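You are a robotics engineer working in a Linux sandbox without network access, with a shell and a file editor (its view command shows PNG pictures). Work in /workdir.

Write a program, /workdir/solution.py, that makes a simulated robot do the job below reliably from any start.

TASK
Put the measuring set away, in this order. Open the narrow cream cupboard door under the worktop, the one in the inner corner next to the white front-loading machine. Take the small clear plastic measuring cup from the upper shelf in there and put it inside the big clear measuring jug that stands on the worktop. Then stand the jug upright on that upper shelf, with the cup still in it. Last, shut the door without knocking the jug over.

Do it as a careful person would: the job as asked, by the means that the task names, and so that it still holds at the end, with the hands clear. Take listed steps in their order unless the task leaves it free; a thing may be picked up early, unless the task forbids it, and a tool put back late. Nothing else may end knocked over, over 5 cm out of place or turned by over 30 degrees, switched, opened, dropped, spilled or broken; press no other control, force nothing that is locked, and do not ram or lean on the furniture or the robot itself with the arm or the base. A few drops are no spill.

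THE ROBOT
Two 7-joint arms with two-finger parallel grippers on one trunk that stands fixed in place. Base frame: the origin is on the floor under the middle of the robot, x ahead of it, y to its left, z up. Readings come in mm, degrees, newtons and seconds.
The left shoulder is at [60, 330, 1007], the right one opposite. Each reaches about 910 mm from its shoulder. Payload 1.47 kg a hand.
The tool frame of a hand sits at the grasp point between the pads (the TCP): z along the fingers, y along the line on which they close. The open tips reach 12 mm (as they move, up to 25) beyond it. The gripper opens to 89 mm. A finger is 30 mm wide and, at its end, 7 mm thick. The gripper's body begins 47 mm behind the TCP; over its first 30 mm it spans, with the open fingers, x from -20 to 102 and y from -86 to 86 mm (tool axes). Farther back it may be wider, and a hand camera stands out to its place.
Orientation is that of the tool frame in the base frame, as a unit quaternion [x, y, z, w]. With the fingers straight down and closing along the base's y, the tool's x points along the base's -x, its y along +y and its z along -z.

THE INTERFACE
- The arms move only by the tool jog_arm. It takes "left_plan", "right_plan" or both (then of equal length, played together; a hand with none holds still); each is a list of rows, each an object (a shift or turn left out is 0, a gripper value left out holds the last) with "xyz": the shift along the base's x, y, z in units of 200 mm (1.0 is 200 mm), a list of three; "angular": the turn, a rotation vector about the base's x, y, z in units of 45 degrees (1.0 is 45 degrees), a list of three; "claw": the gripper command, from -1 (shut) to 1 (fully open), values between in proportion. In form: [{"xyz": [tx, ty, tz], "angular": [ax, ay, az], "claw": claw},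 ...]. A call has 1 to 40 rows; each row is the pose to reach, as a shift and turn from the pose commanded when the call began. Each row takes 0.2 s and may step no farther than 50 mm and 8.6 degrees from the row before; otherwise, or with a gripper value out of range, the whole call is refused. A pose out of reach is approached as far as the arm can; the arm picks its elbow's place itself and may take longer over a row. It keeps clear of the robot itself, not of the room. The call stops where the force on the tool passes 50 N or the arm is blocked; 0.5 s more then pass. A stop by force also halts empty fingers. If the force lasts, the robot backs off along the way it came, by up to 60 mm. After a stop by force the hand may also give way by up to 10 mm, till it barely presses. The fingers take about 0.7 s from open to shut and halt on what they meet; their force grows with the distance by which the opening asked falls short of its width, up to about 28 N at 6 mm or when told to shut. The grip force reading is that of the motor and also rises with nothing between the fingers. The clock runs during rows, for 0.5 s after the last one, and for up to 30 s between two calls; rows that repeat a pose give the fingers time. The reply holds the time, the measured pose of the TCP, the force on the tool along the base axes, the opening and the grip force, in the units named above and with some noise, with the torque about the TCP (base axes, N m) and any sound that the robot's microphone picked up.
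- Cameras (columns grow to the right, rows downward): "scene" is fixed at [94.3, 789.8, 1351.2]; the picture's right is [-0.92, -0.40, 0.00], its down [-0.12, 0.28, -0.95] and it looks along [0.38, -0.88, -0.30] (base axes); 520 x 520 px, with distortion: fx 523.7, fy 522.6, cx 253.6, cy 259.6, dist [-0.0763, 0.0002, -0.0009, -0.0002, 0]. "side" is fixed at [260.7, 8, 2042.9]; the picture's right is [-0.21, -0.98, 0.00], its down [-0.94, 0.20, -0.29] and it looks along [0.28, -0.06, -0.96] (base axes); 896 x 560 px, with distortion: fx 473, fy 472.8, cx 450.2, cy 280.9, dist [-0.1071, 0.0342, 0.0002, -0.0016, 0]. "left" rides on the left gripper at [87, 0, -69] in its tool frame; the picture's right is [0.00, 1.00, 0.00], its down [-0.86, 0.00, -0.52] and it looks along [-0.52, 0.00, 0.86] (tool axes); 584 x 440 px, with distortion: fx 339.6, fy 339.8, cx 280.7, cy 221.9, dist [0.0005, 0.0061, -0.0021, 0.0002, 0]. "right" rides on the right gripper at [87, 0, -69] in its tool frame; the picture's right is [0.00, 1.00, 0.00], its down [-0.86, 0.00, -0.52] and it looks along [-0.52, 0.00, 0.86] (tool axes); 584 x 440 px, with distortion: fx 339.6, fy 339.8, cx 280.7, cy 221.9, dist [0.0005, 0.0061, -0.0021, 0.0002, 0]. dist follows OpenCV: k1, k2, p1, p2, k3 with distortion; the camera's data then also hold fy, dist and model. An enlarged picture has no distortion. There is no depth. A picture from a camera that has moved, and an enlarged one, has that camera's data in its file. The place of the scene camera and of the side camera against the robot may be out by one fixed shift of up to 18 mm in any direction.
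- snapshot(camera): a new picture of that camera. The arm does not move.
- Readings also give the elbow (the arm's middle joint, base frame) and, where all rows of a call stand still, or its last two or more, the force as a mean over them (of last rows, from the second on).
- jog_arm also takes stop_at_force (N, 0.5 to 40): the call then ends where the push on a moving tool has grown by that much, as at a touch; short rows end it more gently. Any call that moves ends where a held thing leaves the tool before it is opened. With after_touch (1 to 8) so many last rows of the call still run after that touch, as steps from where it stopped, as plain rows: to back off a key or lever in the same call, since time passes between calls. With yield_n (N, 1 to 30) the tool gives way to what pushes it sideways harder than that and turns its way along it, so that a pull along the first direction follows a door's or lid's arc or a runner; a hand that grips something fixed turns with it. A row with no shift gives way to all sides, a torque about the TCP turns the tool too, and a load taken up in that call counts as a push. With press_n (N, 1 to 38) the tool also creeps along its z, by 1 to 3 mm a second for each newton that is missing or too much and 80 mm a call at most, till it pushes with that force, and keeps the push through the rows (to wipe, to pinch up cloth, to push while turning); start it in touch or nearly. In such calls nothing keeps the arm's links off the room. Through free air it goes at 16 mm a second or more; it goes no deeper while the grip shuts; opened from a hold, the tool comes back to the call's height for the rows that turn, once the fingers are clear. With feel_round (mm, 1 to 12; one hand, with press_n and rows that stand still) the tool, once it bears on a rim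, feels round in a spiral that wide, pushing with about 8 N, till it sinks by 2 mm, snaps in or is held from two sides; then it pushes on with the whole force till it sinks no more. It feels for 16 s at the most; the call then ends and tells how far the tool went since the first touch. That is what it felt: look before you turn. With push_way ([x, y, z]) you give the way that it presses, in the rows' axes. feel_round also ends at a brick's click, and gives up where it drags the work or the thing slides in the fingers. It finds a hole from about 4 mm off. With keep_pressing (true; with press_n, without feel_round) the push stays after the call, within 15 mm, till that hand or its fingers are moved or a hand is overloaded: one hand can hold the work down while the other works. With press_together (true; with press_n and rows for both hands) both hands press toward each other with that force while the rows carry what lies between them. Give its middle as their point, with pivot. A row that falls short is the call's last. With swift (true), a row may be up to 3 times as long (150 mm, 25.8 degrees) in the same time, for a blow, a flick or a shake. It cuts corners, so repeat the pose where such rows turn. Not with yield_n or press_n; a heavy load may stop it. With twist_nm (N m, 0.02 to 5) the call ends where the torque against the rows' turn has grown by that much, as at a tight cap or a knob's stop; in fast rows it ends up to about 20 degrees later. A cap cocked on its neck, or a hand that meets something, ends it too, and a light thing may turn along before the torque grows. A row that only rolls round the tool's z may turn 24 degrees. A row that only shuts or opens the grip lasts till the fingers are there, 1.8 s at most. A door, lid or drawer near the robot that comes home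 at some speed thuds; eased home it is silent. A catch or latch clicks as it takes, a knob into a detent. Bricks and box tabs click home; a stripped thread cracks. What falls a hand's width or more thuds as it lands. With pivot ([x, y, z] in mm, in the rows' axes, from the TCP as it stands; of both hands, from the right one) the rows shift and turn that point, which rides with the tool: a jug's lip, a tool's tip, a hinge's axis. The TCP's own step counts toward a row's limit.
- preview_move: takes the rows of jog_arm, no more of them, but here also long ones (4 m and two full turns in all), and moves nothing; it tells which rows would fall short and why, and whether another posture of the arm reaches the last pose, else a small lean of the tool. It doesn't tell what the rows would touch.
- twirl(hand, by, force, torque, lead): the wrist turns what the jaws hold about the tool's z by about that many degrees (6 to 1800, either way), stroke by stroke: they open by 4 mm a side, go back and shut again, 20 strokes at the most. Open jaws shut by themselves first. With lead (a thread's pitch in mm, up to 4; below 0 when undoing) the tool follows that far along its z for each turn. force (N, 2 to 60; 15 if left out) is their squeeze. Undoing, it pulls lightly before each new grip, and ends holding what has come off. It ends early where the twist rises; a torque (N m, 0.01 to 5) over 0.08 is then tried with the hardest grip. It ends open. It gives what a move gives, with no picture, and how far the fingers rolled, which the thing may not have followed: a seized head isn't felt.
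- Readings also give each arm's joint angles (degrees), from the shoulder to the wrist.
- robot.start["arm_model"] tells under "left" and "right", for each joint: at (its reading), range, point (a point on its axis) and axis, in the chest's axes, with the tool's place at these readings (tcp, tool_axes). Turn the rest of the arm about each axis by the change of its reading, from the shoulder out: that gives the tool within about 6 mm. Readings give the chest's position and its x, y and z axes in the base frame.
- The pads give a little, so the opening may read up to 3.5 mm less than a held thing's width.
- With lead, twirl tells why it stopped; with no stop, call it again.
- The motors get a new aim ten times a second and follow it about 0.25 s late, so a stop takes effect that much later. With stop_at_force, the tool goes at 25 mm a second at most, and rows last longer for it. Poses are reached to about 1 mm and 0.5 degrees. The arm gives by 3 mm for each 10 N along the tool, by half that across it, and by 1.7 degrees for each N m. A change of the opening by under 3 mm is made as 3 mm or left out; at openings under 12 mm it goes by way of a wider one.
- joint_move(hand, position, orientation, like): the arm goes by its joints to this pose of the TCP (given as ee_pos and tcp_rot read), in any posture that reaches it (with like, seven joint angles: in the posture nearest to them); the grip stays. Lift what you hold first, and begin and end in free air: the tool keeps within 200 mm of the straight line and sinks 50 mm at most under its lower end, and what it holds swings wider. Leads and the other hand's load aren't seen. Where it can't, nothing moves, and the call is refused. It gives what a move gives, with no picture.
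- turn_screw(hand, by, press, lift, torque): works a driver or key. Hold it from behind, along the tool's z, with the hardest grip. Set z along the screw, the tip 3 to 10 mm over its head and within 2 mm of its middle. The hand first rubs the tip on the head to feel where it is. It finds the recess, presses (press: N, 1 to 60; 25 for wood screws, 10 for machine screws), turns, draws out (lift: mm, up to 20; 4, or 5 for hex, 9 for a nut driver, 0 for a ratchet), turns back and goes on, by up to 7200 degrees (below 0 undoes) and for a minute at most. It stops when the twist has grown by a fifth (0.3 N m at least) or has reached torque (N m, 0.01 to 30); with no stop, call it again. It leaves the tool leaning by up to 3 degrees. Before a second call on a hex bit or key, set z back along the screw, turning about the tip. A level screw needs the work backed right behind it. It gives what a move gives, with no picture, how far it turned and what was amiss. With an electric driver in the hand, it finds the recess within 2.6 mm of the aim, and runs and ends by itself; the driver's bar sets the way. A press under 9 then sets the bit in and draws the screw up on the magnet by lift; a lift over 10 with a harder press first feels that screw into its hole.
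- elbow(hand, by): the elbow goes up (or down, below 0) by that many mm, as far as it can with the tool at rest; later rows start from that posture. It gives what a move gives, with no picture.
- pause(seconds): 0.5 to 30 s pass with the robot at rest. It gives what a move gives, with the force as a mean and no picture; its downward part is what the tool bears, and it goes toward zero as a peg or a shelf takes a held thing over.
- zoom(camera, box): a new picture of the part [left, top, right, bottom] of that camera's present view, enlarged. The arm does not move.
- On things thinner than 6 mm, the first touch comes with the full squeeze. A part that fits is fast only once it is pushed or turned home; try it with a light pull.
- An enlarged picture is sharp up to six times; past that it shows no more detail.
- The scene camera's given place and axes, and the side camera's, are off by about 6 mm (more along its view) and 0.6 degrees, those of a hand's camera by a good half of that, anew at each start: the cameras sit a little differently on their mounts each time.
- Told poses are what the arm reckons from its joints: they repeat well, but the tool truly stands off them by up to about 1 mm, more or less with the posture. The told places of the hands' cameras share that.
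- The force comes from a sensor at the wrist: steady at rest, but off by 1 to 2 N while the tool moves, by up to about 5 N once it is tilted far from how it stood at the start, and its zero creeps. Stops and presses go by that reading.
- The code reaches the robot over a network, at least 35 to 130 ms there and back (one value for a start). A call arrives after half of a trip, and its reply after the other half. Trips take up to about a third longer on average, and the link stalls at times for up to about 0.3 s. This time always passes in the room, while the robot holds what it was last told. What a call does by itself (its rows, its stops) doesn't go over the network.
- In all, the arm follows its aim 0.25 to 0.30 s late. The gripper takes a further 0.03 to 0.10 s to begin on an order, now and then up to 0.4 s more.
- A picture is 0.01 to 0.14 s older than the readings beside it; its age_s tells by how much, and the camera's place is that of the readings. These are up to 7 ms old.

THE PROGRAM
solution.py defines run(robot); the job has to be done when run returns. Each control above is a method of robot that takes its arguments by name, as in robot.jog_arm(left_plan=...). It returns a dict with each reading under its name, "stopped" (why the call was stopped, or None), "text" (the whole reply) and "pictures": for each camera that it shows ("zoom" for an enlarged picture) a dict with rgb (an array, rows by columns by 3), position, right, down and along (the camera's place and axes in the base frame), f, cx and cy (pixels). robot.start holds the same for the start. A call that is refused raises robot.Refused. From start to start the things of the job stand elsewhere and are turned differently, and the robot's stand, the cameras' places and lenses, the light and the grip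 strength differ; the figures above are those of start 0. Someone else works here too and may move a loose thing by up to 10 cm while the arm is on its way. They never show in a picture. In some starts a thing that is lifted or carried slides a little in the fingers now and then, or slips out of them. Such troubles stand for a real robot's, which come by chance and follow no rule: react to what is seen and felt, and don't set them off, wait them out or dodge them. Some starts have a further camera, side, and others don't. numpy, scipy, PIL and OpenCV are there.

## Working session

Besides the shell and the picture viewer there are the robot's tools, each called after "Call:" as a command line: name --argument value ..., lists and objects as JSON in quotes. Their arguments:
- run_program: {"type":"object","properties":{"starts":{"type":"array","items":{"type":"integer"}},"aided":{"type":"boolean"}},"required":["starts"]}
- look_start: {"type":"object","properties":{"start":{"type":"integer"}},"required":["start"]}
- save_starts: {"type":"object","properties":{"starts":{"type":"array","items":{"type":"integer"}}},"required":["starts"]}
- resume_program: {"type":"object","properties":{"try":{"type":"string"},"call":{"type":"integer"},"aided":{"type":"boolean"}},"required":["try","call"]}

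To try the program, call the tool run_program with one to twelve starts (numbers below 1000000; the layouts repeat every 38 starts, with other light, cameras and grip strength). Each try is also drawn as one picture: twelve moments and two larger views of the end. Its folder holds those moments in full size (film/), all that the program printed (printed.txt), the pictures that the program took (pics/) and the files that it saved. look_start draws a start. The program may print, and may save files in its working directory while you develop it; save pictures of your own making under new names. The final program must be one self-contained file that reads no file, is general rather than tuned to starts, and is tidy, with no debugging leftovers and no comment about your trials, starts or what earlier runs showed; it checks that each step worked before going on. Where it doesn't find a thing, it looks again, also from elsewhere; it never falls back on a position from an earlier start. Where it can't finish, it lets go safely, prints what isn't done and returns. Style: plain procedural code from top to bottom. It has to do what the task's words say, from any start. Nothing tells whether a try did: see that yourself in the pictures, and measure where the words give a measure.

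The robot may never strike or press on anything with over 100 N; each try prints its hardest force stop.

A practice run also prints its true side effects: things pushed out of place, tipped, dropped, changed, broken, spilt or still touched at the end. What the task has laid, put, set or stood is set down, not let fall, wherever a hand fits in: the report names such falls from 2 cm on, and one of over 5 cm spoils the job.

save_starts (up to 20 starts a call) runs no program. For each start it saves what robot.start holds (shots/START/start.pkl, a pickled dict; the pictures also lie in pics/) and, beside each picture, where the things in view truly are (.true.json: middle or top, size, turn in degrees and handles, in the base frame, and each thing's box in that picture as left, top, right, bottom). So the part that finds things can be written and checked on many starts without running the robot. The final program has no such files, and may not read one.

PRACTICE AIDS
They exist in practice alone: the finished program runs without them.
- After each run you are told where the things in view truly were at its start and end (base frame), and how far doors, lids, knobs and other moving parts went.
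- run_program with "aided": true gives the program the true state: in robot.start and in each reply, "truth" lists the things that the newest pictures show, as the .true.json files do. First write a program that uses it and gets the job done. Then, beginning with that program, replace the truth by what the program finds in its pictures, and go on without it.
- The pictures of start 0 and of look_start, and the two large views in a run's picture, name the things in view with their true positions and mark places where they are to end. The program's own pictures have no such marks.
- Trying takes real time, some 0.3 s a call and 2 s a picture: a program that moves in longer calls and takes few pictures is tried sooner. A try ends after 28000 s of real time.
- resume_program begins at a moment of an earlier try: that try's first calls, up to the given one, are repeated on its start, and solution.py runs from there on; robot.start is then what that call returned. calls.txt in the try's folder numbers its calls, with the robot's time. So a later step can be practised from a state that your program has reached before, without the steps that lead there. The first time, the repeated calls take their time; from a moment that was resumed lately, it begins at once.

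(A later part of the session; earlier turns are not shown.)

```bash
cd /workdir/dev; cat src/10_head.py src/20_plan.py
```

```text
"""Put the measuring set away: open the corner cupboard, put the small cup into the jug,
stand the jug on the upper shelf and shut the door.

Lengths are in mm, angles in degrees, poses are 4x4 matrices. All work is done in the room frame,
which is found from the pictures: its origin is on the floor under the door's hinge, x points into
the cupboard, y to the left (toward the white machine) and z up.
"""
import cv2
import numpy as np
from scipy import ndimage, optimize, spatial
from scipy.sparse import csgraph
from scipy.spatial.transform import Rotation

SIDES = ("left", "right")

# The furniture.
WORKTOP, WORKTOP_UNDERSIDE, SHELF = 936.0, 896.0, 533.0
WALLS = np.array([-351.0, -18.0])
WORKTOP_CORNER = np.array([-21.0, 37.0])
DOOR_WIDTH, DOOR_THICKNESS, DOOR_TOP = 368.0, 18.0, 892.0
AJAR, DOOR_WIDEST = 22.0, 70.0
KNOB, KNOB_WIDTH = np.array([-24.0, -331.0, 852.0]), 33.0
FURNITURE = [
    ((-22, -1095, 896), (690, 700, 936)),       # worktop over the cupboard
    ((-2500, 37, 0), (0, 700, 945)),            # worktop over the machines
    ((-1300, -15, 0), (0, 700, 860)),           # machines with their controls
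    ((-1300, -55, 220), (-100, 700, 720)),      # their doors
    ((-2500, 320, 1380), (300, 700, 2400)),     # wall cupboards
    ((-2500, 400, 0), (700, 900, 2400)),        # wall and what stands along it
    ((-2, -1070, 0), (600, -369, 900)),         # next cupboard
    ((-42, -830, 832), (0, -770, 872)),         # its knob
    ((19, -400, 0), (600, -351, 900)),          # right wall of the corner cupboard
    ((19, -18, 0), (600, 700, 900)),            # left wall
    ((19, -400, 875), (600, 0, 900)),           # top rail
    ((63, -400, 0), (600, 0, 533)),             # upper shelf
]
DOOR = [((0, -DOOR_WIDTH, 170), (DOOR_THICKNESS, 0, DOOR_TOP)), ((-38, -348, 835), (0, -314, 869))]

# The loose things, in frames at the middle of their feet; the jug's x points to its handle.
CUP_HEIGHT, JUG_HEIGHT, JUG_RIM, JUG_FLOOR, JUG_TAPER, JUG_SPOUT = 75.0, 145.3, 59.7, 4.0, 4.5, 12.0
PROFILES = {"cup": [(14.5, 0), (21.7, CUP_HEIGHT)], "jug": [(44, 0), (49.2, 5), (JUG_RIM, JUG_HEIGHT)]}
HANDLE = np.array([[58, 134.5, 11, 5.5], [80, 132.6, 11.4, 5.5], [92, 126.6, 11.4, 5.5], [96.8, 112, 11.2, 5.5],
                   [92.8, 37, 11.2, 5], [92.8, 30, 7, 3.5], [92.8, 27, 0, 0]])      # x, z, half width, half thickness
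POSTS = {"cup": [(0, 24, 75)], "jug": [(0, 62, 145), (-45, 28, 145), (85, 18, 135)], "plant": [(0, 110, 230)]}
LOADS = {"cup": [(0, 0, 14, 23), (0, 0, 40, 22), (0, 0, 64, 25)],
         "jug": [(-12, 0, 12, 36), (0, 0, 55, 53), (0, 0, 90, 56), (-58, 0, 132, 14), (86, 0, 120, 18), (93, 0, 34, 14)]
         + [(radius * np.cos(a), radius * np.sin(a), z, 15) for radius, z in ((36, 13), (46, 132)) for a in np.r_[0:6:0.785]]}
CUP_GAP, JUG_GAP, SPREAD_GAP, HANDLE_WIDTH = 66.0, 48.0, 17.0, 22.0
CUP_PLAY = 30.0     # how far from the middle of the jug's mouth the cup still passes in
SLIP = 10.0         # how far the jug may move in the fingers before its way is planned anew

# Holds on the jug's handle: the tool's pitch, the height of the grip, and how far beyond the TCP the handle lies.
SHELVING_HOLDS = [(20, 80, 10), (35, 90, 10), (50, 100, 10)]
DRAWING_HOLDS = [(25, 75, 10), (10, 65, 10), (-6, 55, 10)]
FINGERTIP_HOLD = (-15, 44, 16)

# The robot: boxes in the base frame, rows of balls (link, from, to, radius) on the upright arm,
# measured from its shoulder, and balls (x, y, z, radius) in the tool frame.
TRUNK = [((-145, -480, 675), (172, 480, 740)), ((-90, -90, 0), (90, 90, 700)),
         ((-140, -30, 700), (-80, 30, 1600)), ((-150, -100, 1520), (0, 100, 1635))]
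ARM = [(0, (0, 0, -110), (0, 0, 0), 48), (0, (0, 50, 0), (0, 50, 0), 50),
       (1, (0, 75, 0), (0, 75, 100), 50), (1, (0, 38, 145), (0, 38, 145), 48), (1, (0, 0, 125), (0, 0, 200), 47),
       (2, (25, 10, 245), (52, 20, 293), 47), (2, (52, -25, 293), (52, -25, 293), 47),
       (3, (52, -65, 293), (0, -55, 375), 45), (3, (-10, -25, 415), (-10, -25, 415), 43),
       (3, (-25, 0, 405), (-25, 0, 500), 42),
       (4, (-25, -20, 535), (-25, -52, 595), 36),
       (5, (-25, -45, 635), (-25, 25, 635), 41), (5, (-62, 10, 655), (-62, 10, 655), 42),
       (5, (-101, 0, 625), (-101, 0, 720), 41)]
HAND = [(0, 14, -130, 40), (0, -14, -130, 40), (0, 24, -98, 33), (0, -24, -98, 33), (0, 32, -68, 24),
        (0, -32, -68, 24), (0, 0, -68, 24), (-36, 0, -108, 27), (94, 0, -81, 22), (62, 0, -105, 14)]
ARM_BALLS = np.array([(link, *centre, radius) for link, a, b, radius in ARM
                      for centre in np.linspace(a, b, 1 + int(np.ceil(np.linalg.norm(np.subtract(a, b)) / radius)))])
CAMERA = np.array([[0, -0.856, -0.517, 87], [1, 0, 0, 0], [0, -0.517, 0.856, -69], [0, 0, 0, 1]])
FINGER_OUTLINE = [(15, 7.5, -3), (15, 7.5, 10.5), (15, 2, 10.5), (13, 0, 10.5), (-13, 0, 10.5), (-14.5, 0, 8), (-14.5, 0, -27)]
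FINGER_SECTIONS = [(0, 0, 8), (38, 0, 14), (48, 0, 32), (75, 10, 60)]      # behind the tip; from, to outside the pad
WIDE_OPEN = 89.0
STRIDES = np.array([4, 4, 3, 3, 1.5, 1.5, 0.7])     # mm that the arm sweeps for a degree of each joint
SPACING = np.array([3, 4, 2, 3, 2, 4, 2])           # how much each joint counts in telling postures apart

# Pictures: weights of the logarithms of red, green and blue by which things stand out, and the blurs of a search.
GREYER, YELLOWER, DARKER, UNTINTED = (-1, 0, 1), (0.5, 0.5, -1), (-1, -1, -1), (0, 0, 0)
BLURS = (6.0, 3.0, 1.5, 0.6)

# How a level is looked over: its middle, half its size, and the camera's distances, yaws, pitches and rolls.
LOOKOUTS = {WORKTOP: ((280, -280), (300, 580), (680, 830), (-30, 50), (35, 50), (-30, 30)),
            SHELF: ((270, -185), (205, 150), (520, 660), (-5, 22), (26, 40), (-180, 180))}

# Margins of a planned motion: the least that is accepted, and what counts as ample.
LEAST, AMPLE = 10.0, 30.0
DICE = 9        # random numbers that pick one of a task's ways
LEAD_IN = 7     # steps of a way that lead from the cupboard's mouth to the work inside


# ---------------------------------------------------------------- poses

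def shift(x=0.0, y=0.0, z=0.0):
    x, y, z = np.broadcast_arrays(x, y, z)
    pose = np.tile(np.eye(4), x.shape + (1, 1))
    pose[..., :3, 3] = np.stack([x, y, z], -1)
    return pose


def spin(axis, degrees):
    i, j = {"x": (1, 2), "y": (2, 0), "z": (0, 1)}[axis]
    angle = np.radians(degrees)
    pose = np.tile(np.eye(4), np.shape(angle) + (1, 1))
    pose[..., i, i] = pose[..., j, j] = np.cos(angle)
    pose[..., j, i] = np.sin(angle)
    pose[..., i, j] = -np.sin(angle)
    return pose


def aim(yaw, pitch, roll=0.0):
    """A tool that points along yaw and pitch degrees below level; with no roll its camera is on top."""
    return spin("z", yaw) @ spin("y", np.add(pitch, 90)) @ spin("z", np.add(roll, 180))


def heading_of(direction):
    return np.degrees(np.arctan2(direction[1], direction[0]))


def apply(pose, points):
    return points @ np.swapaxes(pose[..., :3, :3], -1, -2) + pose[..., None, :3, 3]


def difference(a, b):
    """The shift and the rotation vector that lead from pose a to pose b."""
    turn = b[..., :3, :3] @ np.swapaxes(a[..., :3, :3], -1, -2)
    vector = Rotation.from_matrix(turn.reshape(-1, 3, 3)).as_rotvec(degrees=True)
    return b[..., :3, 3] - a[..., :3, 3], vector.reshape(turn.shape[:-1])


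def between(a, b, step=25.0, turn_step=5.0):
    """Poses on the straight way from a (left out) to b."""
    move, turn = difference(a, b)
    count = max(1, int(np.ceil(max(np.linalg.norm(move) / step, np.linalg.norm(turn) / turn_step))))
    part = np.arange(1, count + 1)[:, None] / count
    poses = shift(*(a[:3, 3] + part * move).T)
    poses[:, :3, :3] = Rotation.from_rotvec(part * turn, degrees=True).as_matrix() @ a[:3, :3]
    return poses


# ---------------------------------------------------------------- kinematics

def upright_arm(start, side):
    """The arm's joint axes and tool pose in the base frame with all joints at zero."""
    model = start["arm_model"][side]
    points = np.array(model["point"]) + start["chest position"]
    axes = np.array(model["axis"]) / np.linalg.norm(model["axis"], axis=1)[:, None]
    tool = shift(*np.add(model["tcp"], start["chest position"]))
    tool[:3, :3] = Rotation.from_matrix(np.transpose(model["tool_axes"])).as_matrix()
    for i in range(7):
        back = np.eye(4)
        back[:3, :3] = Rotation.from_rotvec(-axes[i] * model["at"][i], degrees=True).as_matrix()
        back = shift(*points[i]) @ back @ shift(*-points[i])
        points[i:], axes[i:], tool = apply(back, points[i:]), axes[i:] @ back[:3, :3].T, back @ tool
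    return {"points": points, "axes": axes, "tool": tool, "balls": ARM_BALLS[:, 1:4] + points[0],
            "range": np.transpose(model["range"])}


def set_room(job, room):
    """Take the room frame's pose in the base frame, and express both arms in the room frame."""
    base = np.linalg.inv(room)
    job["room"], job["base"], job["arms"] = room, base, {}
    for side in SIDES:
        arm = upright_arm(job["start"], side)
        job["arms"][side] = {"points": apply(base, arm["points"]), "axes": arm["axes"] @ base[:3, :3].T,
                             "tool": base @ arm["tool"], "balls": apply(base, arm["balls"]), "range": arm["range"]}


def link_frames(arm, joints):
    """For many postures at once: each link's turn, and where its joint's point has gone."""
    sines, cosines = np.sin(np.radians(joints)), np.cos(np.radians(joints))
    turn = np.tile(np.eye(3), (len(joints), 1))
    point = np.tile(arm["points"][0], len(joints))
    turns, points = [], []
    for i, (x, y, z) in enumerate(arm["axes"]):
        point = point + turn @ (arm["points"][i] - arm["points"][max(i - 1, 0)])
        cross = np.array([[0, -z, y], [z, 0, -x], [-y, x, 0]])
        once = turn @ cross
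        turn = turn + sines[:, i].repeat(3)[:, None] * once + (1 - cosines[:, i]).repeat(3)[:, None] * (once @ cross)
        turns.append(turn)
        points.append(point)
    return turns, points


def forward(arm, joints):
    """Tool poses and Jacobians (lengths in units of 300 mm) of many postures."""
    turns, points = link_frames(arm, joints)
    pose = shift(*(points[6] + turns[6] @ (arm["tool"][:3, 3] - arm["points"][6])).reshape(-1, 3).T)
    pose[:, :3, :3] = (turns[6] @ arm["tool"][:3, :3]).reshape(-1, 3, 3)
    axes = np.stack([turn @ axis for turn, axis in zip(turns, arm["axes"])], -1).reshape(-1, 3, 7)
    levers = (pose[:, :3, 3:] - np.stack(points, -1).reshape(-1, 3, 7)) / 300
    return pose, np.concatenate([np.cross(axes, levers, axis=1), axes], 1)


def least_motion(jacobian, error, damping=1e-4):
    """The smallest joint motion that takes up the error, and how far the posture is from a singular one."""
    transposed = np.swapaxes(jacobian, 1, 2)
    inverse = np.linalg.inv(jacobian @ transposed + np.reshape(damping, (-1, 1, 1)) * np.eye(6))
    return np.degrees(transposed @ (inverse @ error[..., None]))[..., 0], np.einsum("nii->n", inverse) ** -0.5


def solve(arm, joints, poses):
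    """Postures that reach the poses, searched from the given ones, and by how much each misses."""
    for _ in range(22):
        reached, jacobian = forward(arm, joints)
        move, turn = difference(reached, poses)
        error = np.hstack([move / 300, np.radians(turn)])
        size = np.linalg.norm(error, axis=1)
        change = least_motion(jacobian, error, 1e-4 + 0.02 * size ** 2)[0]
        change *= 35 / np.maximum(35, np.abs(change).max(1, keepdims=True))
        joints = np.clip(joints + change, arm["range"][0] + 6, arm["range"][1] - 6)
    return joints, size


def follow(arm, joints, ways):
    """The postures that jog_arm goes through along ways of tool poses, and their distance from singular."""
    joints = np.broadcast_to(joints, (len(ways), 7))
    postures, eases = [], []
    for poses in np.swapaxes(ways, 0, 1):
        for _ in range(2):
            reached, jacobian = forward(arm, joints)
            turn = poses[:, :3, :3] @ np.swapaxes(reached[:, :3, :3], 1, 2)
            turn = (turn - np.swapaxes(turn, 1, 2))[:, [2, 0, 1], [1, 2, 0]] / 2
            error = np.hstack([(poses[:, :3, 3] - reached[:, :3, 3]) / 300, turn])
            change, ease = least_motion(jacobian, error)
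            joints = joints + change.clip(-25, 25)
        postures.append(joints)
        eases.append(ease - np.maximum(np.linalg.norm(error, axis=1) - 0.05, 0))
    return np.stack(postures, 1), np.stack(eases, 1)


def elbow_height(arm, joints):
    return link_frames(arm, joints)[1][3][2::3]


def raising(arm, joints):
    """The joint motion, one degree long, that raises the elbow and leaves the tool at rest."""
    free = np.linalg.svd(forward(arm, joints)[1])[2][:, -1]
    return free * np.sign(elbow_height(arm, joints + free) - elbow_height(arm, joints))[:, None]


def swing(arm, joints, wanted):
    """The postures gone through as the elbow swings toward the wanted ones; it can't pass its highest or lowest place."""
    poses = forward(arm, joints)[0][:, None]
    postures, eases = [], []
    for left in range(5, 0, -1):
        free = raising(arm, joints)
        ahead = joints + free * (((wanted - joints) * free).sum(1, keepdims=True) / left).clip(-25, 25)
        posture, ease = follow(arm, ahead, poses)
        onward = raising(arm, posture[:, 0])
        before, after = (elbow_height(arm, at + way) - elbow_height(arm, at - way)
                         for at, way in ((joints, free), (posture[:, 0], onward)))
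        steep = (before > 0.1) & (after > np.minimum(before, 0.5)) & ((free * onward).sum(1) > 0)
        joints = np.where(steep[:, None], posture[:, 0], joints)
        postures.append(joints)
        eases.append(ease[:, 0])
    return np.stack(postures, 1), np.stack(eases, 1)


# ---------------------------------------------------------------- clearance

def tip_reach(gap):
    """How far the finger tips stand beyond the TCP at this opening."""
    return 25 - 13 * (gap / WIDE_OPEN) ** 2


def finger_balls(gap):
    tip = tip_reach(gap)
    return [(x, sign * (gap / 2 + out), tip - back, radius) for sign in (1, -1) for x, out, back, radius in
            ((8, 3, 7, 7), (-8, 3, 7, 7), (0, 3, 28, 14), (0, 12, 55, 15), (0, 28, 80, 15))]


def body_balls(arm, joints, riding):
    """Centres (3, postures, balls) and radii of the arm's balls and of those that ride with the tool."""
    turns, points = link_frames(arm, joints)
    parts = [(turns[i] @ (arm["balls"][ARM_BALLS[:, 0] == i] - arm["points"][i]).T + points[i][:, None])
             for i in range(6)]
    parts.append(turns[6] @ (apply(arm["tool"], riding[:, :3]) - arm["points"][6]).T + points[6][:, None])
    centres = np.hstack(parts).reshape(len(joints), 3, -1).transpose(1, 0, 2)
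    radii = np.concatenate([ARM_BALLS[:, 4], riding[:, 3]])
    return np.ascontiguousarray(centres, np.float32), radii.astype(np.float32)


def box_distance(centres, boxes):
    nearest = np.float32(1e4)
    for low, high in boxes:
< truncated lines 289-297 >
...r along, radius, height in POSTS[name]:
        x, y, z = apply(pose, np.array([[along, 0, height / 2]]))[0].tolist()
        out = np.sqrt((centres[0] - x) ** 2 + (centres[1] - y) ** 2) - radius
        over = np.abs(centres[2] - z) - height / 2
        outside = np.sqrt(np.maximum(out, 0) ** 2 + np.maximum(over, 0) ** 2)
        nearest = np.minimum(nearest, outside + np.minimum(np.maximum(out, over), 0))
    return nearest


def ball_distance(a, a_radii, b, b_radii):
    squares = (a * a).sum(0)[:, :, None] + (b * b).sum(0)[:, None] - 2 * a.transpose(1, 2, 0) @ b.transpose(1, 0, 2)
    return ((np.sqrt(np.maximum(squares, 0)) - b_radii).min(2) - a_radii).min(1)


def margins(job, side, postures, eases, gap, load=None, door=None, busy=()):
    """How much room each posture (ways, steps) has: to the room, the robot, its limits and singularities.

    The hand's way is known better than the arm's, so its distances count more. The hand may touch the
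    things that it is busy with; the door only with its fingers.
    """
    arm, other = job["arms"][side], SIDES[side == "left"]
    joints = postures.reshape(-1, 7)
    riding = np.array(HAND + finger_balls(gap))
    hand, fingers, held = len(ARM_BALLS), len(ARM_BALLS) + len(HAND), len(ARM_BALLS) + len(riding)
    centres, radii = body_balls(arm, joints, riding if load is None else np.vstack([riding, load]))

    angle = np.radians(np.broadcast_to(job["door"] if door is None else door, postures.shape[:2]))
    sine, cosine = (f(angle).reshape(-1, 1).astype(np.float32) for f in (np.sin, np.cos))
    x, y, z = centres
    room = box_distance((cosine * x - sine * y, sine * x + cosine * y, z), DOOR)
    if "door" in busy:
        room[:, fingers:held] = 1e4
    room = np.minimum(room, box_distance(centres, FURNITURE + job["unseen"]))
    for name, pose in job["things"].items():
        count = hand if name in busy else len(radii)
        room[:, :count] = np.minimum(room[:, :count], thing_distance(centres[:, :, :count], name, pose))
    room -= radii
    if busy:
        room[:, hand:] *= 2
        room[:, fingers:held] *= 2

    link = np.concatenate([ARM_BALLS[:, 0], np.full(len(radii) - hand, 6)])
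    frame = job["room"].astype(np.float32)
    in_base = np.tensordot(frame[:3, :3], centres[:, :, link > 0], 1) + frame[:3, 3, None, None]
    resting = body_balls(job["arms"][other], joints_of(job, other)[None], np.array(HAND + finger_balls(WIDE_OPEN)))
    outer, inner, middle = link >= 5, link <= 1, (link == 2) | (link == 3)
    least = np.min([
        room[:, link > 0].min(1),
        (box_distance(in_base, TRUNK) - radii[link > 0]).min(1) - 10,
        ball_distance(centres[:, :, link > 1][:, :, ::2], radii[link > 1][::2], resting[0][:, :, ::2], resting[1][::2]) - 45,
        ball_distance(centres[:, :, outer], radii[outer], centres[:, :, inner], radii[inner]) - 10,
        ball_distance(centres[:, :, hand:], radii[hand:], centres[:, :, middle], radii[middle]) - 5,
        3 * (np.minimum(joints - arm["range"][0], arm["range"][1] - joints).min(1) - 4),
        400 * (eases.ravel() - 0.08)], 0)
    return least.reshape(postures.shape[:2])


# ---------------------------------------------------------------- planning

def spread(dice, *ranges):
    """Columns of dice (numbers from 0 to 1), each spread over its range (low, high)."""
    return [low + (high - low) * dice[:, i:i + 1] for i, (low, high) in enumerate(ranges)]


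def make_task(ways, gap, key=0, liking=0.0, load=None, door=None, busy=(), slack=0.0):
    """Alternative ways (choices, steps, 4, 4) of doing one thing.

    Key is the step that is hardest to reach; slack is by how much a step may fall short of the usual margins.
    """
    return {"ways": ways, "gap": gap, "key": key, "liking": np.ravel(liking) + np.zeros(len(ways)),
            "load": load, "door": door, "busy": busy, "slack": slack}


def task_margins(job, side, task, ways, joints):
    """The least margin along each way when it is begun in the given posture."""
    postures, eases = follow(job["arms"][side], joints, ways)
    room = margins(job, side, postures, eases, task["gap"], task["load"], task["door"], task["busy"]) + task["slack"]
    return np.minimum(room.min(1), margins(job, side, postures[:, :1], eases[:, :1], task["gap"], task["load"])[:, 0])


def try_dice(job, side, task, seeds):
    """Search a posture for each way of the task; the ways that got one, the postures and their margins."""
    arm, key = job["arms"][side], task["key"]
    joints, error = solve(arm, seeds, task["ways"][:, key])
    kept = np.argsort(error)[:max(100, np.sum(error < 3e-3))]
    ease = least_motion(forward(arm, joints[kept])[1], np.zeros(6))[1] - error[kept]
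    door = None if task["door"] is None else task["door"][key]
    at_key = margins(job, side, joints[kept, None], ease, task["gap"], task["load"], door, task["busy"])[:, 0]
    roomy = np.argsort(-np.minimum(at_key, AMPLE), kind="stable")[:200]
    kept = kept[roomy]
    begins = follow(arm, joints[kept], task["ways"][kept, key::-1])[0][:, -1]
    room = np.maximum(task_margins(job, side, task, task["ways"][kept], begins), np.minimum(at_key[roomy], AMPLE) - 60)
    return kept, joints[kept], begins, room


def best_of_each_kind(postures, merit, count):
    """The best postures, shared out among the ways in which the wrist can be bent and wound."""
    order = np.argsort(-merit)
    kinds = (postures[order, 4:] > 0) @ [1, 2, 4]
    ranks = (kinds[:, None] == np.arange(8)).cumsum(0)[np.arange(len(order)), kinds]
    return order[np.argsort(ranks * 150 / count - merit[order])[:count]]


def options(job, side, maker, *details):
    """Breed ways in which this arm can do a task, each with a posture to begin in; None if there are none."""
    random = job["random"]
    dice, seeds = random.random((2000, DICE)), random.uniform(*job["arms"][side]["range"], (2000, 7))
    stock = job["stock"].get((side, maker), np.zeros((0, DICE + 7)))[-300:]
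    dice[:len(stock)], seeds[:len(stock)] = stock[:, :DICE], stock[:, DICE:]
    pool, bests = [], [-1e3] * 3
    for generation in range(40):
        task = maker(job, dice, *details)
        kept, joints, begins, room = try_dice(job, side, task, seeds)
        pool.append((dice[kept], joints, begins, room, task["ways"][kept], task["liking"][kept]))
        dice, joints, begins, room, ways, liking = (np.concatenate(part) for part in zip(*pool))
        merit = 2 * np.minimum(room, AMPLE) + (liking - liking.max()) * (room.max() > 2 * LEAST)
        parents = best_of_each_kind(joints, merit + random.gumbel(0, 3, len(room)), 30)
        job["stock"][side, maker] = np.vstack([stock, np.hstack([dice, joints])[parents]])
        bests.append(room.max())
        plenty = generation > 1 and np.sum(room > AMPLE) > 120 or generation > 10 and bests[-1] > 2 * LEAST
        if plenty or bests[-1] + 5 * (bests[-1] - bests[-4]) < generation - 45:
            break
        parents, strays = np.resize(parents, 200), random.random((2, 200, 1)) ** 1.5
        dice = 1 - np.abs(1 - np.abs(dice[parents] + random.normal(size=(200, DICE)) * 0.15 * strays[0]))
        seeds = joints[parents] + random.normal(size=(200, 7)) * 20 * strays[1]
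    good = room > LEAST
    if not good.any():
        return None
    return {**task, "ways": ways[good], "liking": liking[good], "begins": begins[good], "room": room[good]}


def merits_of(task):
    return 2 * np.minimum(task["room"], AMPLE) + task["liking"] if task else np.array([-1e3])


def tipped(poses, up, wanted):
    """The poses tipped so that their direction up (tool frame) points as wanted."""
    now = poses[..., :3, :3] @ up
    axis = np.cross(now, wanted)
    sine = np.linalg.norm(axis, axis=-1, keepdims=True) + 1e-9
    tips = Rotation.from_rotvec((axis / sine * np.arctan2(sine, (now * wanted).sum(-1, keepdims=True))).reshape(-1, 3))
    poses = poses.copy()
    poses[..., :3, :3] = tips.as_matrix().reshape(*poses.shape[:-2], 3, 3) @ poses[..., :3, :3]
    return poses


def free_margins(job, side, postures, eases):
    """Margins of travel from the present posture, with what the hand holds, allowing for the gaps between steps."""
    room = margins(job, side, postures, eases, job["travel gap"], held_balls(job))
    strides = np.abs(np.diff(postures, axis=1, prepend=postures[:, :1])) @ STRIDES
    leaving = np.maximum(LEAST + 5 - room[:, :1], 0) * np.maximum(1 - strides.cumsum(1) / 150, 0)
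    return room + leaving - np.maximum(strides - 25, 0) / 2, strides.sum(1)


def load_balls(name, grasp, lowest=-1e3):
    """The balls of a thing, from a lowest level up, in the tool frame; grasp is the tool in the thing's frame."""
    balls = np.array(LOADS[name], float)
    balls[:, 2] = np.maximum(balls[:, 2], balls[:, 3] + lowest)
    return np.hstack([apply(np.linalg.inv(grasp), balls[:, :3]), balls[:, 3:]])


def held_balls(job):
    return None if job["held"] is None else load_balls(*job["held"])


def upward(job):
    """The direction, in the tool frame, that has to stay about upright in travel; None if none has to."""
    return job["held"][1][2, :3] if job["held"] is not None and not job["turning over"] else None


def leg_poses(job, side, begins, ends):
    """Tool poses along straight lines from posture to posture; what the hand holds is not tipped on the way."""
    part = np.linspace(0, 1, 16)[:, None]
    part = part - 0.08 * np.sin(2 * np.pi * part)
    lines = begins[:, None] + part * (ends - begins)[:, None]
    poses = forward(job["arms"][side], lines.reshape(-1, 7))[0].reshape(len(ends), -1, 4, 4)
    up = upward(job)
    if up is None:
        return poses
    return tipped(poses, up, ((1 - part) * (poses[:, :1, :3, :3] @ up) + part * (poses[:, -1:, :3, :3] @ up)))


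def leg_costs(job, side, begins, ends):
    """Play through legs of a route, the tool's way first and then a swing of the elbow; tight ones cost more."""
    arm = job["arms"][side]
    moved = follow(arm, begins, leg_poses(job, side, begins, ends))
    postures, eases = (np.concatenate(part, 1) for part in zip(moved, swing(arm, moved[0][:, -1], ends)))
    room, length = free_margins(job, side, postures, eases)
    least = room.min(1) - np.maximum(np.abs(postures[:, -1] - ends) @ STRIDES - 15, 0)
    return np.where(least > LEAST, 150 + length + 5 * np.maximum(AMPLE + 5 - least, 0) ** 2, np.inf)


def stopovers(job, side, begins, ends):
    """Free postures scattered between the begins and the ends, some drawn to the space before the door."""
    arm, random, count = job["arms"][side], job["random"], len(begins)
    seeds = begins + random.beta(0.7, 0.4, (count, 1)) * (ends - begins)
    seeds += random.normal(size=(count, 7)) * random.uniform(2, 25, (count, 1))
    poses = forward(arm, seeds)[0]
    porch = random.uniform([-330, -380, 700], [-120, -120, 1200], (count, 3))
    poses[:, :3, 3] += random.uniform(-0.3, 1.2, (count, 1)).clip(0, 1) * (porch - poses[:, :3, 3])
    if upward(job) is not None:
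        poses = tipped(poses, upward(job), np.array([0, 0, 1.0]))
    joints, error = solve(arm, seeds, poses)
    room = margins(job, side, *follow(arm, joints, poses[:, None]), job["travel gap"], held_balls(job))[:, 0]
    return joints[(error < 3e-3) & (room > random.uniform(LEAST + 4, AMPLE + 10, count))][:60]


def trodden_postures(job, side):
    """The postures of earlier routes in which what the hand holds is about upright."""
    postures = np.array(job["trodden"][side])
    if upward(job) is None:
        return postures
    return postures[forward(job["arms"][side], postures)[0][:, 2, :3] @ upward(job) > 0.92]


def goal_postures(job, side, task):
    """Some of the task's ways, their postures (also mirrored at the shoulder), and what each costs in merit."""
    twins = (task["begins"] * [1, -1, 1, 1, 1, 1, 1] + [0, 180, 0, 180, 180, 180, 180]) % 360 - 180
    postures = np.vstack([task["begins"], twins])
    loss = 25 * np.tile(merits_of(task).max() - merits_of(task), 2)
    far = np.abs(postures - joints_of(job, side)) @ STRIDES + 1e4 * (np.abs(postures).max(1) > 170)
    picks = best_of_each_kind(postures, job["random"].gumbel(0, 6, len(far)) - (loss + far / 2) / 25, 70)
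    return task["ways"][picks % len(twins)], postures[picks], loss[picks]


def next_legs(nodes, costs, spent, left, start):
    """Untried legs that may join the two nets, or add a posture to one; short ones first, least tried ends first."""
    apart = spatial.distance.cdist(nodes * SPACING, nodes * SPACING, "cityblock")
    reached, leads = np.isfinite(spent), np.isfinite(left)
    behind = np.where(reached, spent, (spent + apart).min(1))[:, None]
    ahead = np.where(leads, left, (left + apart).min(1))
    hopeful = (costs == 0) & (apart > 0) & (behind + apart / 2 + ahead + 150 < left[start])
    hopeful[:start] = False
    delay = apart + 12 * (np.isinf(costs).sum(1)[:, None] + np.isinf(costs).sum(0))
    legs = [(start, 0)]
    for kind, haste in ((np.outer(reached, leads), 1), (np.outer(reached, ~reached), 0), (np.outer(~leads, leads), 0)):
        delays = np.where(hopeful & kind, delay + haste * np.isfinite(left[start]) * (behind + ahead) / 2, np.inf)
        pairs = {*enumerate(delays.argmin(1)), *zip(delays.argmin(0), range(len(nodes)))}
        legs += [pair for pair in sorted(pairs, key=lambda pair: delays[pair])[:90] if delays[pair] < np.inf]
    return np.transpose(legs)


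def plan_route(job, side, task):
    """Grow nets of legs from here and from the task's beginnings until they meet; a way and the postures up to it."""
    ways, goals, loss = goal_postures(job, side, task)
    random, start = job["random"], len(goals)
    nodes = np.vstack([goals, joints_of(job, side), trodden_postures(job, side)])
    costs, patience = np.zeros((len(nodes), len(nodes))), 0
    ideal = (np.abs(goals - nodes[start]) @ STRIDES + loss).min()
    for attempt in range(30):
        spent, before = csgraph.dijkstra(costs, indices=start, return_predecessors=True)
        left = (csgraph.dijkstra(costs.T, indices=np.arange(start)) + loss[:, None]).min(0)
        if left[start] < 1.2 * ideal + 450 + 40 * patience ** 2:
            break
        patience += np.isfinite(left[start])
        if attempt:
            ends = random.permutation(np.vstack([random.choice(part, 150) for part in (goals, nodes[np.isfinite(left)])]))
            fresh = stopovers(job, side, random.choice(nodes[np.isfinite(spent)], len(ends)), ends)
            nodes, costs = np.vstack([nodes, fresh]), np.pad(costs, (0, len(fresh)))
            spent, left = (np.append(net, np.full(len(fresh), np.inf)) for net in (spent, left))
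        a, b = next_legs(nodes, costs, spent, left, start)
        costs[a, b] = leg_costs(job, side, nodes[a], nodes[b])
    chain = [np.argmin(spent[:start] + loss)]
    while before[chain[0]] >= 0:
        chain.insert(0, before[chain[0]])
    if chain[0] != start:
        return None
    job["trodden"][side].extend(nodes[chain])
    return {"way": ways[chain[-1]], "postures": nodes[chain]}
```

```bash
cd /workdir/dev; cat src/30_move.py src/40_see.py
```

```text
# ---------------------------------------------------------------- moving

def joints_of(job, side):
    return np.array(job["reading"][side + "_joint angles"], float)


def gap_of(job, side):
    return job["reading"][side + "_finger_gap"]


def tool_pose(job, side):
    pose = shift(*job["reading"][side + "_ee_pos"])
    pose[:3, :3] = Rotation.from_quat(job["reading"][side + "_tcp_rot"]).as_matrix()
    return job["base"] @ pose


def jog(job, side, poses, **stops):
    """One call of jog_arm through the poses; tells whether it ran to its end."""
    moves, turns = difference(job["room"] @ tool_pose(job, side), job["room"] @ poses)
    rows = [{"xyz": (move / 200).tolist(), "angular": (turn / 45).tolist()} for move, turn in zip(moves, turns)]
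    job["reading"] = job["robot"].jog_arm(**{side + "_plan": rows}, **stops)
    return job["reading"]["stopped"] is None


def glide(job, side, poses, speed=30.0, **stops):
    """Move through the poses at up to speed mm a row, easing in and out; tells whether it got to the end."""
    way = [tool_pose(job, side)]
    for pose in np.reshape(poses, (-1, 4, 4)):
        way.extend(between(way[-1], pose, 1.0, 0.2))
    rows, done = [], 0
    while done < len(way) - 1:
        done += int(min(speed, 3 + np.sqrt(20 * done), 2 + np.sqrt(12 * (len(way) - done))))
        rows.append(way[min(done, len(way) - 1)])
    return all(jog(job, side, part, **stops) for part in np.array_split(rows, (len(rows) + 39) // 40))


def retreat(job, side, way, speed=20.0):
    """Go back along a way, from wherever on it the hand is."""
    nearest = np.argmin(np.linalg.norm(difference(tool_pose(job, side), way)[0], axis=1))
    glide(job, side, way[max(nearest - 1, 0)::-1], speed)


def set_gap(job, side, gap):
    job["reading"] = job["robot"].jog_arm(**{side + "_plan": [{"claw": float(2 * gap / WIDE_OPEN - 1)}]})
    return gap_of(job, side)


def set_elbow(job, side, posture):
    """Swing the elbow toward a posture, if there is room; the robot stops 4 mm short of what is asked."""
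    arm = job["arms"][side]
    for _ in range(2):
        now = joints_of(job, side)[None]
        postures, eases = swing(arm, now, posture)
        rise = float(elbow_height(arm, postures[:, -1])[0] - elbow_height(arm, now)[0])
        if (abs(rise) < 2 or np.abs(postures[:, -1] - now).max() < 2
                or free_margins(job, side, postures, eases)[0].min() < LEAST - 4):
            return
        job["reading"] = job["robot"].elbow(hand=side, by=rise + 4 * np.sign(rise))


def settle_elbow(job, side, task, way):
    """Swing the elbow to where the way has the most room; tells whether that is enough."""
    arm, amounts = job["arms"][side], np.linspace(-60, 60, 41)
    joints = np.tile(joints_of(job, side), (len(amounts), 1))
    postures, eases = swing(arm, joints, joints + amounts[:, None] * raising(arm, joints))
    room = np.minimum(free_margins(job, side, postures, eases)[0].min(1),
                      task_margins(job, side, task, np.tile(way, (len(amounts), 1, 1, 1)), postures[:, -1]))
    best = np.argmax(np.minimum(room, AMPLE) - np.abs(amounts) / 10)
    if room[best] > LEAST - 2:
        set_elbow(job, side, postures[best, -1])
    return task_margins(job, side, task, way[None], joints_of(job, side))[0] > LEAST - 3


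def make_room(job, side):
    """Go straight out of a tight spot, the way that gains the most room."""
    directions = job["random"].normal(size=(120, 3))
    lengths = np.linspace(0, 140, 15)
    moves = directions.T[:, :, None] / np.linalg.norm(directions, axis=1)[:, None] * lengths
    ways = shift(*moves) @ tool_pose(job, side)
    room = margins(job, side, *follow(job["arms"][side], joints_of(job, side), ways), gap_of(job, side), held_balls(job))
    lowest = np.minimum.accumulate(room, axis=1)
    merit = np.where(lowest > room[:, :1] - 1, np.minimum(room, 2 * AMPLE) - lengths / 6, -1e3)
    way, step = np.unravel_index(np.argmax(merit), merit.shape)
    if step and room[0, 0] < 1.5 * AMPLE:
        glide(job, side, ways[way, step], 20)


def drive(job, side, task, route):
    """Go along a planned route, checking on the way that the rest of it still has room and nothing has slid."""
    arm, held = job["arms"][side], job["held"]
    if held is None and abs(gap_of(job, side) - job["travel gap"]) > 4:
        set_gap(job, side, job["travel gap"])
    postures = route["postures"]
    for leg, posture in zip(leg_poses(job, side, postures[:-1], postures[1:]), postures[1:]):
        if free_margins(job, side, *follow(arm, joints_of(job, side), leg[None]))[0].min() < LEAST - 4:
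            return False
        ran = glide(job, side, leg, 38 if held is None else 28)
        measure_grasp(job, side)
        if not (ran and holds_as(job, side, held)):
            return False
        set_elbow(job, side, posture)
    move, turn = difference(tool_pose(job, side), route["way"][0])
    return np.linalg.norm(move) < 8 and np.linalg.norm(turn) < 3 and settle_elbow(job, side, task, route["way"])


def lose_hold(job, side):
    """Note that the held thing has left the hand; it is likely to be below it."""
    (name, grasp), job["held"] = job["held"], None
    x, y, z = (tool_pose(job, side) @ np.linalg.inv(grasp))[:3, 3]
    job["things"][name], job["sure"][name] = shift(x, y, SHELF if z < WORKTOP_UNDERSIDE else WORKTOP), False


def still_held(job, side):
    if job["held"] is not None and gap_of(job, side) < 1.5:
        lose_hold(job, side)
    return job["held"] is not None


def holds_as(job, side, held):
    """Whether what the hand held, if anything, still sits in it as it did."""
    return held is None or still_held(job, side) and slippage(job["held"][1], held[1]) < SLIP


def reach_with(job, side, task):
    """Bring one hand to the beginning of one of the task's ways; that way, or None."""
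    held = job["held"]
    for _ in range(4 if task else 0):
        job["travel gap"] = task["gap"] if held is None else gap_of(job, side)
        make_room(job, side)
        route = plan_route(job, side, task) or plan_route(job, side, task)
        if route is None:
            return None
        job["parked"].discard(side)
        arrived = drive(job, side, task, route)
        if not holds_as(job, side, held):
            return None
        if arrived:
            return route["way"]
    return None


def parking_postures(job, dice, side):
    """Folded postures, turned to various sides, and how well each keeps out of the corner."""
    postures = np.hstack(spread(dice, (-100, 40), (-35, -20), (0, 0), (75, 90), (0, 0), (95, 115), (-130, 130)))
    places = forward(job["arms"][side], postures)[0][:, :2, 3]
    return postures, np.minimum(np.linalg.norm(places - [-100, -300], axis=1), 620) / 5 - np.abs(postures[:, 0]) / 10


def parking_task(job, dice, side):
    postures, liking = parking_postures(job, dice, side)
    return make_task(forward(job["arms"][side], postures)[0][:, None], gap_of(job, side), liking=liking)


def park(job, side):
    if side not in job["parked"] and reach_with(job, side, options(job, side, parking_task, side)) is not None:
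        job["parked"].add(side)


def options_alone(job, side, maker, *details):
    """The options that an arm has once the other one is parked."""
    other = SIDES[side == "left"]
    if other not in job["parked"]:
        postures, liking = parking_postures(job, job["random"].random((200, 7)), other)
        job = {**job, "reading": {**job["reading"], other + "_joint angles": postures[np.argmax(liking)]}}
    return options(job, side, maker, *details)


def reach(job, maker, *details):
    """Bring the hand that suits a task best to its beginning; the hand and the way, or two None."""
    ranked = []
    for side in SIDES:
        task = options_alone(job, side, maker, *details)
        if task:
            ranked.append((merits_of(task).max() - 15 * (side in job["parked"]), side, task))
    for _, side, task in sorted(ranked, key=lambda entry: -entry[0]):
        park(job, SIDES[side == "left"])
        way = reach_with(job, side, task)
        if way is not None:
            return side, way
    return None, None


# ---------------------------------------------------------------- pictures

def as_view(job, side, picture):
    """A hand's picture without distortion, with its lens matrix and the camera's pose in the room."""
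    lens = np.array([[picture["f"], 0, picture["cx"]], [0, picture.get("fy", picture["f"]), picture["cy"]], [0, 0, 1]])
    rgb = np.ascontiguousarray(picture["rgb"])
    if picture.get("dist") is not None:
        maps = cv2.initUndistortRectifyMap(lens, np.array(picture["dist"]), None, lens, rgb.shape[1::-1], cv2.CV_32FC1)
        rgb = cv2.remap(rgb, *maps, cv2.INTER_CUBIC, borderMode=cv2.BORDER_REPLICATE)
    pose = tool_pose(job, side) @ job["cameras"][side]
    axes = Rotation.from_matrix(np.transpose([picture[k] for k in ("right", "down", "along")]))
    pose[:3, :3] = job["base"][:3, :3] @ axes.as_matrix()
    return {"rgb": rgb, "lens": lens, "pose": pose, "unhidden": np.ones(rgb.shape[:2], np.uint8)}


def project(view, points):
    """Pixels of points of the room; those behind the camera land far outside."""
    seen = (np.asarray(points, float) - view["pose"][:3, 3]) @ view["pose"][:3, :3] @ view["lens"].T
    return np.where(seen[..., 2:] > 5, seen[..., :2] / np.maximum(seen[..., 2:], 5), -1e4)


def hand_view(job, side, picture):
    """The view of a hand's camera, in which the fingers are marked as hiding things."""
    view, tool, gap = as_view(job, side, picture), tool_pose(job, side), gap_of(job, side)
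    for sign in (1, -1):
        for sections in zip(FINGER_SECTIONS, FINGER_SECTIONS[1:]):
            corners = [(x, sign * (gap / 2 + y), tip_reach(gap) - back)
                       for back, *ys in sections for y in ys for x in (-15, 15)]
            cv2.fillConvexPoly(view["unhidden"], cv2.convexHull(project(view, apply(tool, np.array(corners))).astype(int)), 0)
    view["unhidden"] = cv2.erode(view["unhidden"], np.ones((9, 9)))
    return view


def snapshot(job, side):
    return hand_view(job, side, job["robot"].snapshot(camera=side)["pictures"][side])


def zoom_on(job, side, view, centre, radius):
    """An enlarged picture of a ball of the room in the hand's present view; None if it can't be enlarged."""
    middle, size = project(view, centre), np.array(view["rgb"].shape[1::-1])
    part = radius * view["lens"][0, 0] / ((centre - view["pose"][:3, 3]) @ view["pose"][:3, 2]) / size[1]
    if (middle < 0).any() or (middle > size).any() or part > 0.33:
        return None
    half = size * max(part, 1 / 12)
    middle = np.clip(middle, half, size - half)
    box = np.concatenate([middle - half, middle + half]).round().astype(int).tolist()
    return hand_view(job, side, job["robot"].zoom(camera=side, box=box)["pictures"]["zoom"])


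def look_task(job, dice, target, distances, yaws, pitches, rolls=(-180, 180)):
    """Point the hand's camera at the target; the middles of the ranges are liked best."""
    distance, yaw, pitch, roll, aside, over = spread(dice, distances, yaws, pitches, rolls, (-8, 8), (0, 8))
    camera = (shift(*target) @ aim(yaw, pitch, roll + 90) @ shift(z=-distance) @ spin("y", aside) @ spin("x", -over))
    return make_task(camera @ np.linalg.inv(CAMERA), WIDE_OPEN, liking=-20 * ((dice[:, :3] - 0.5) ** 2).sum(1))


def sample(image, pixels):
    """The image's values at these pixels, zero outside of it."""
    flat = np.reshape(pixels, (-1, 2)).astype(np.float32)
    padded = np.resize(flat, (len(flat) // 1000 + 1, 1000, 2))
    values = cv2.remap(image, padded, None, cv2.INTER_LINEAR).reshape(-1, *image.shape[2:])
    return values[:len(flat)].reshape(*np.shape(pixels)[:-1], *image.shape[2:])
```

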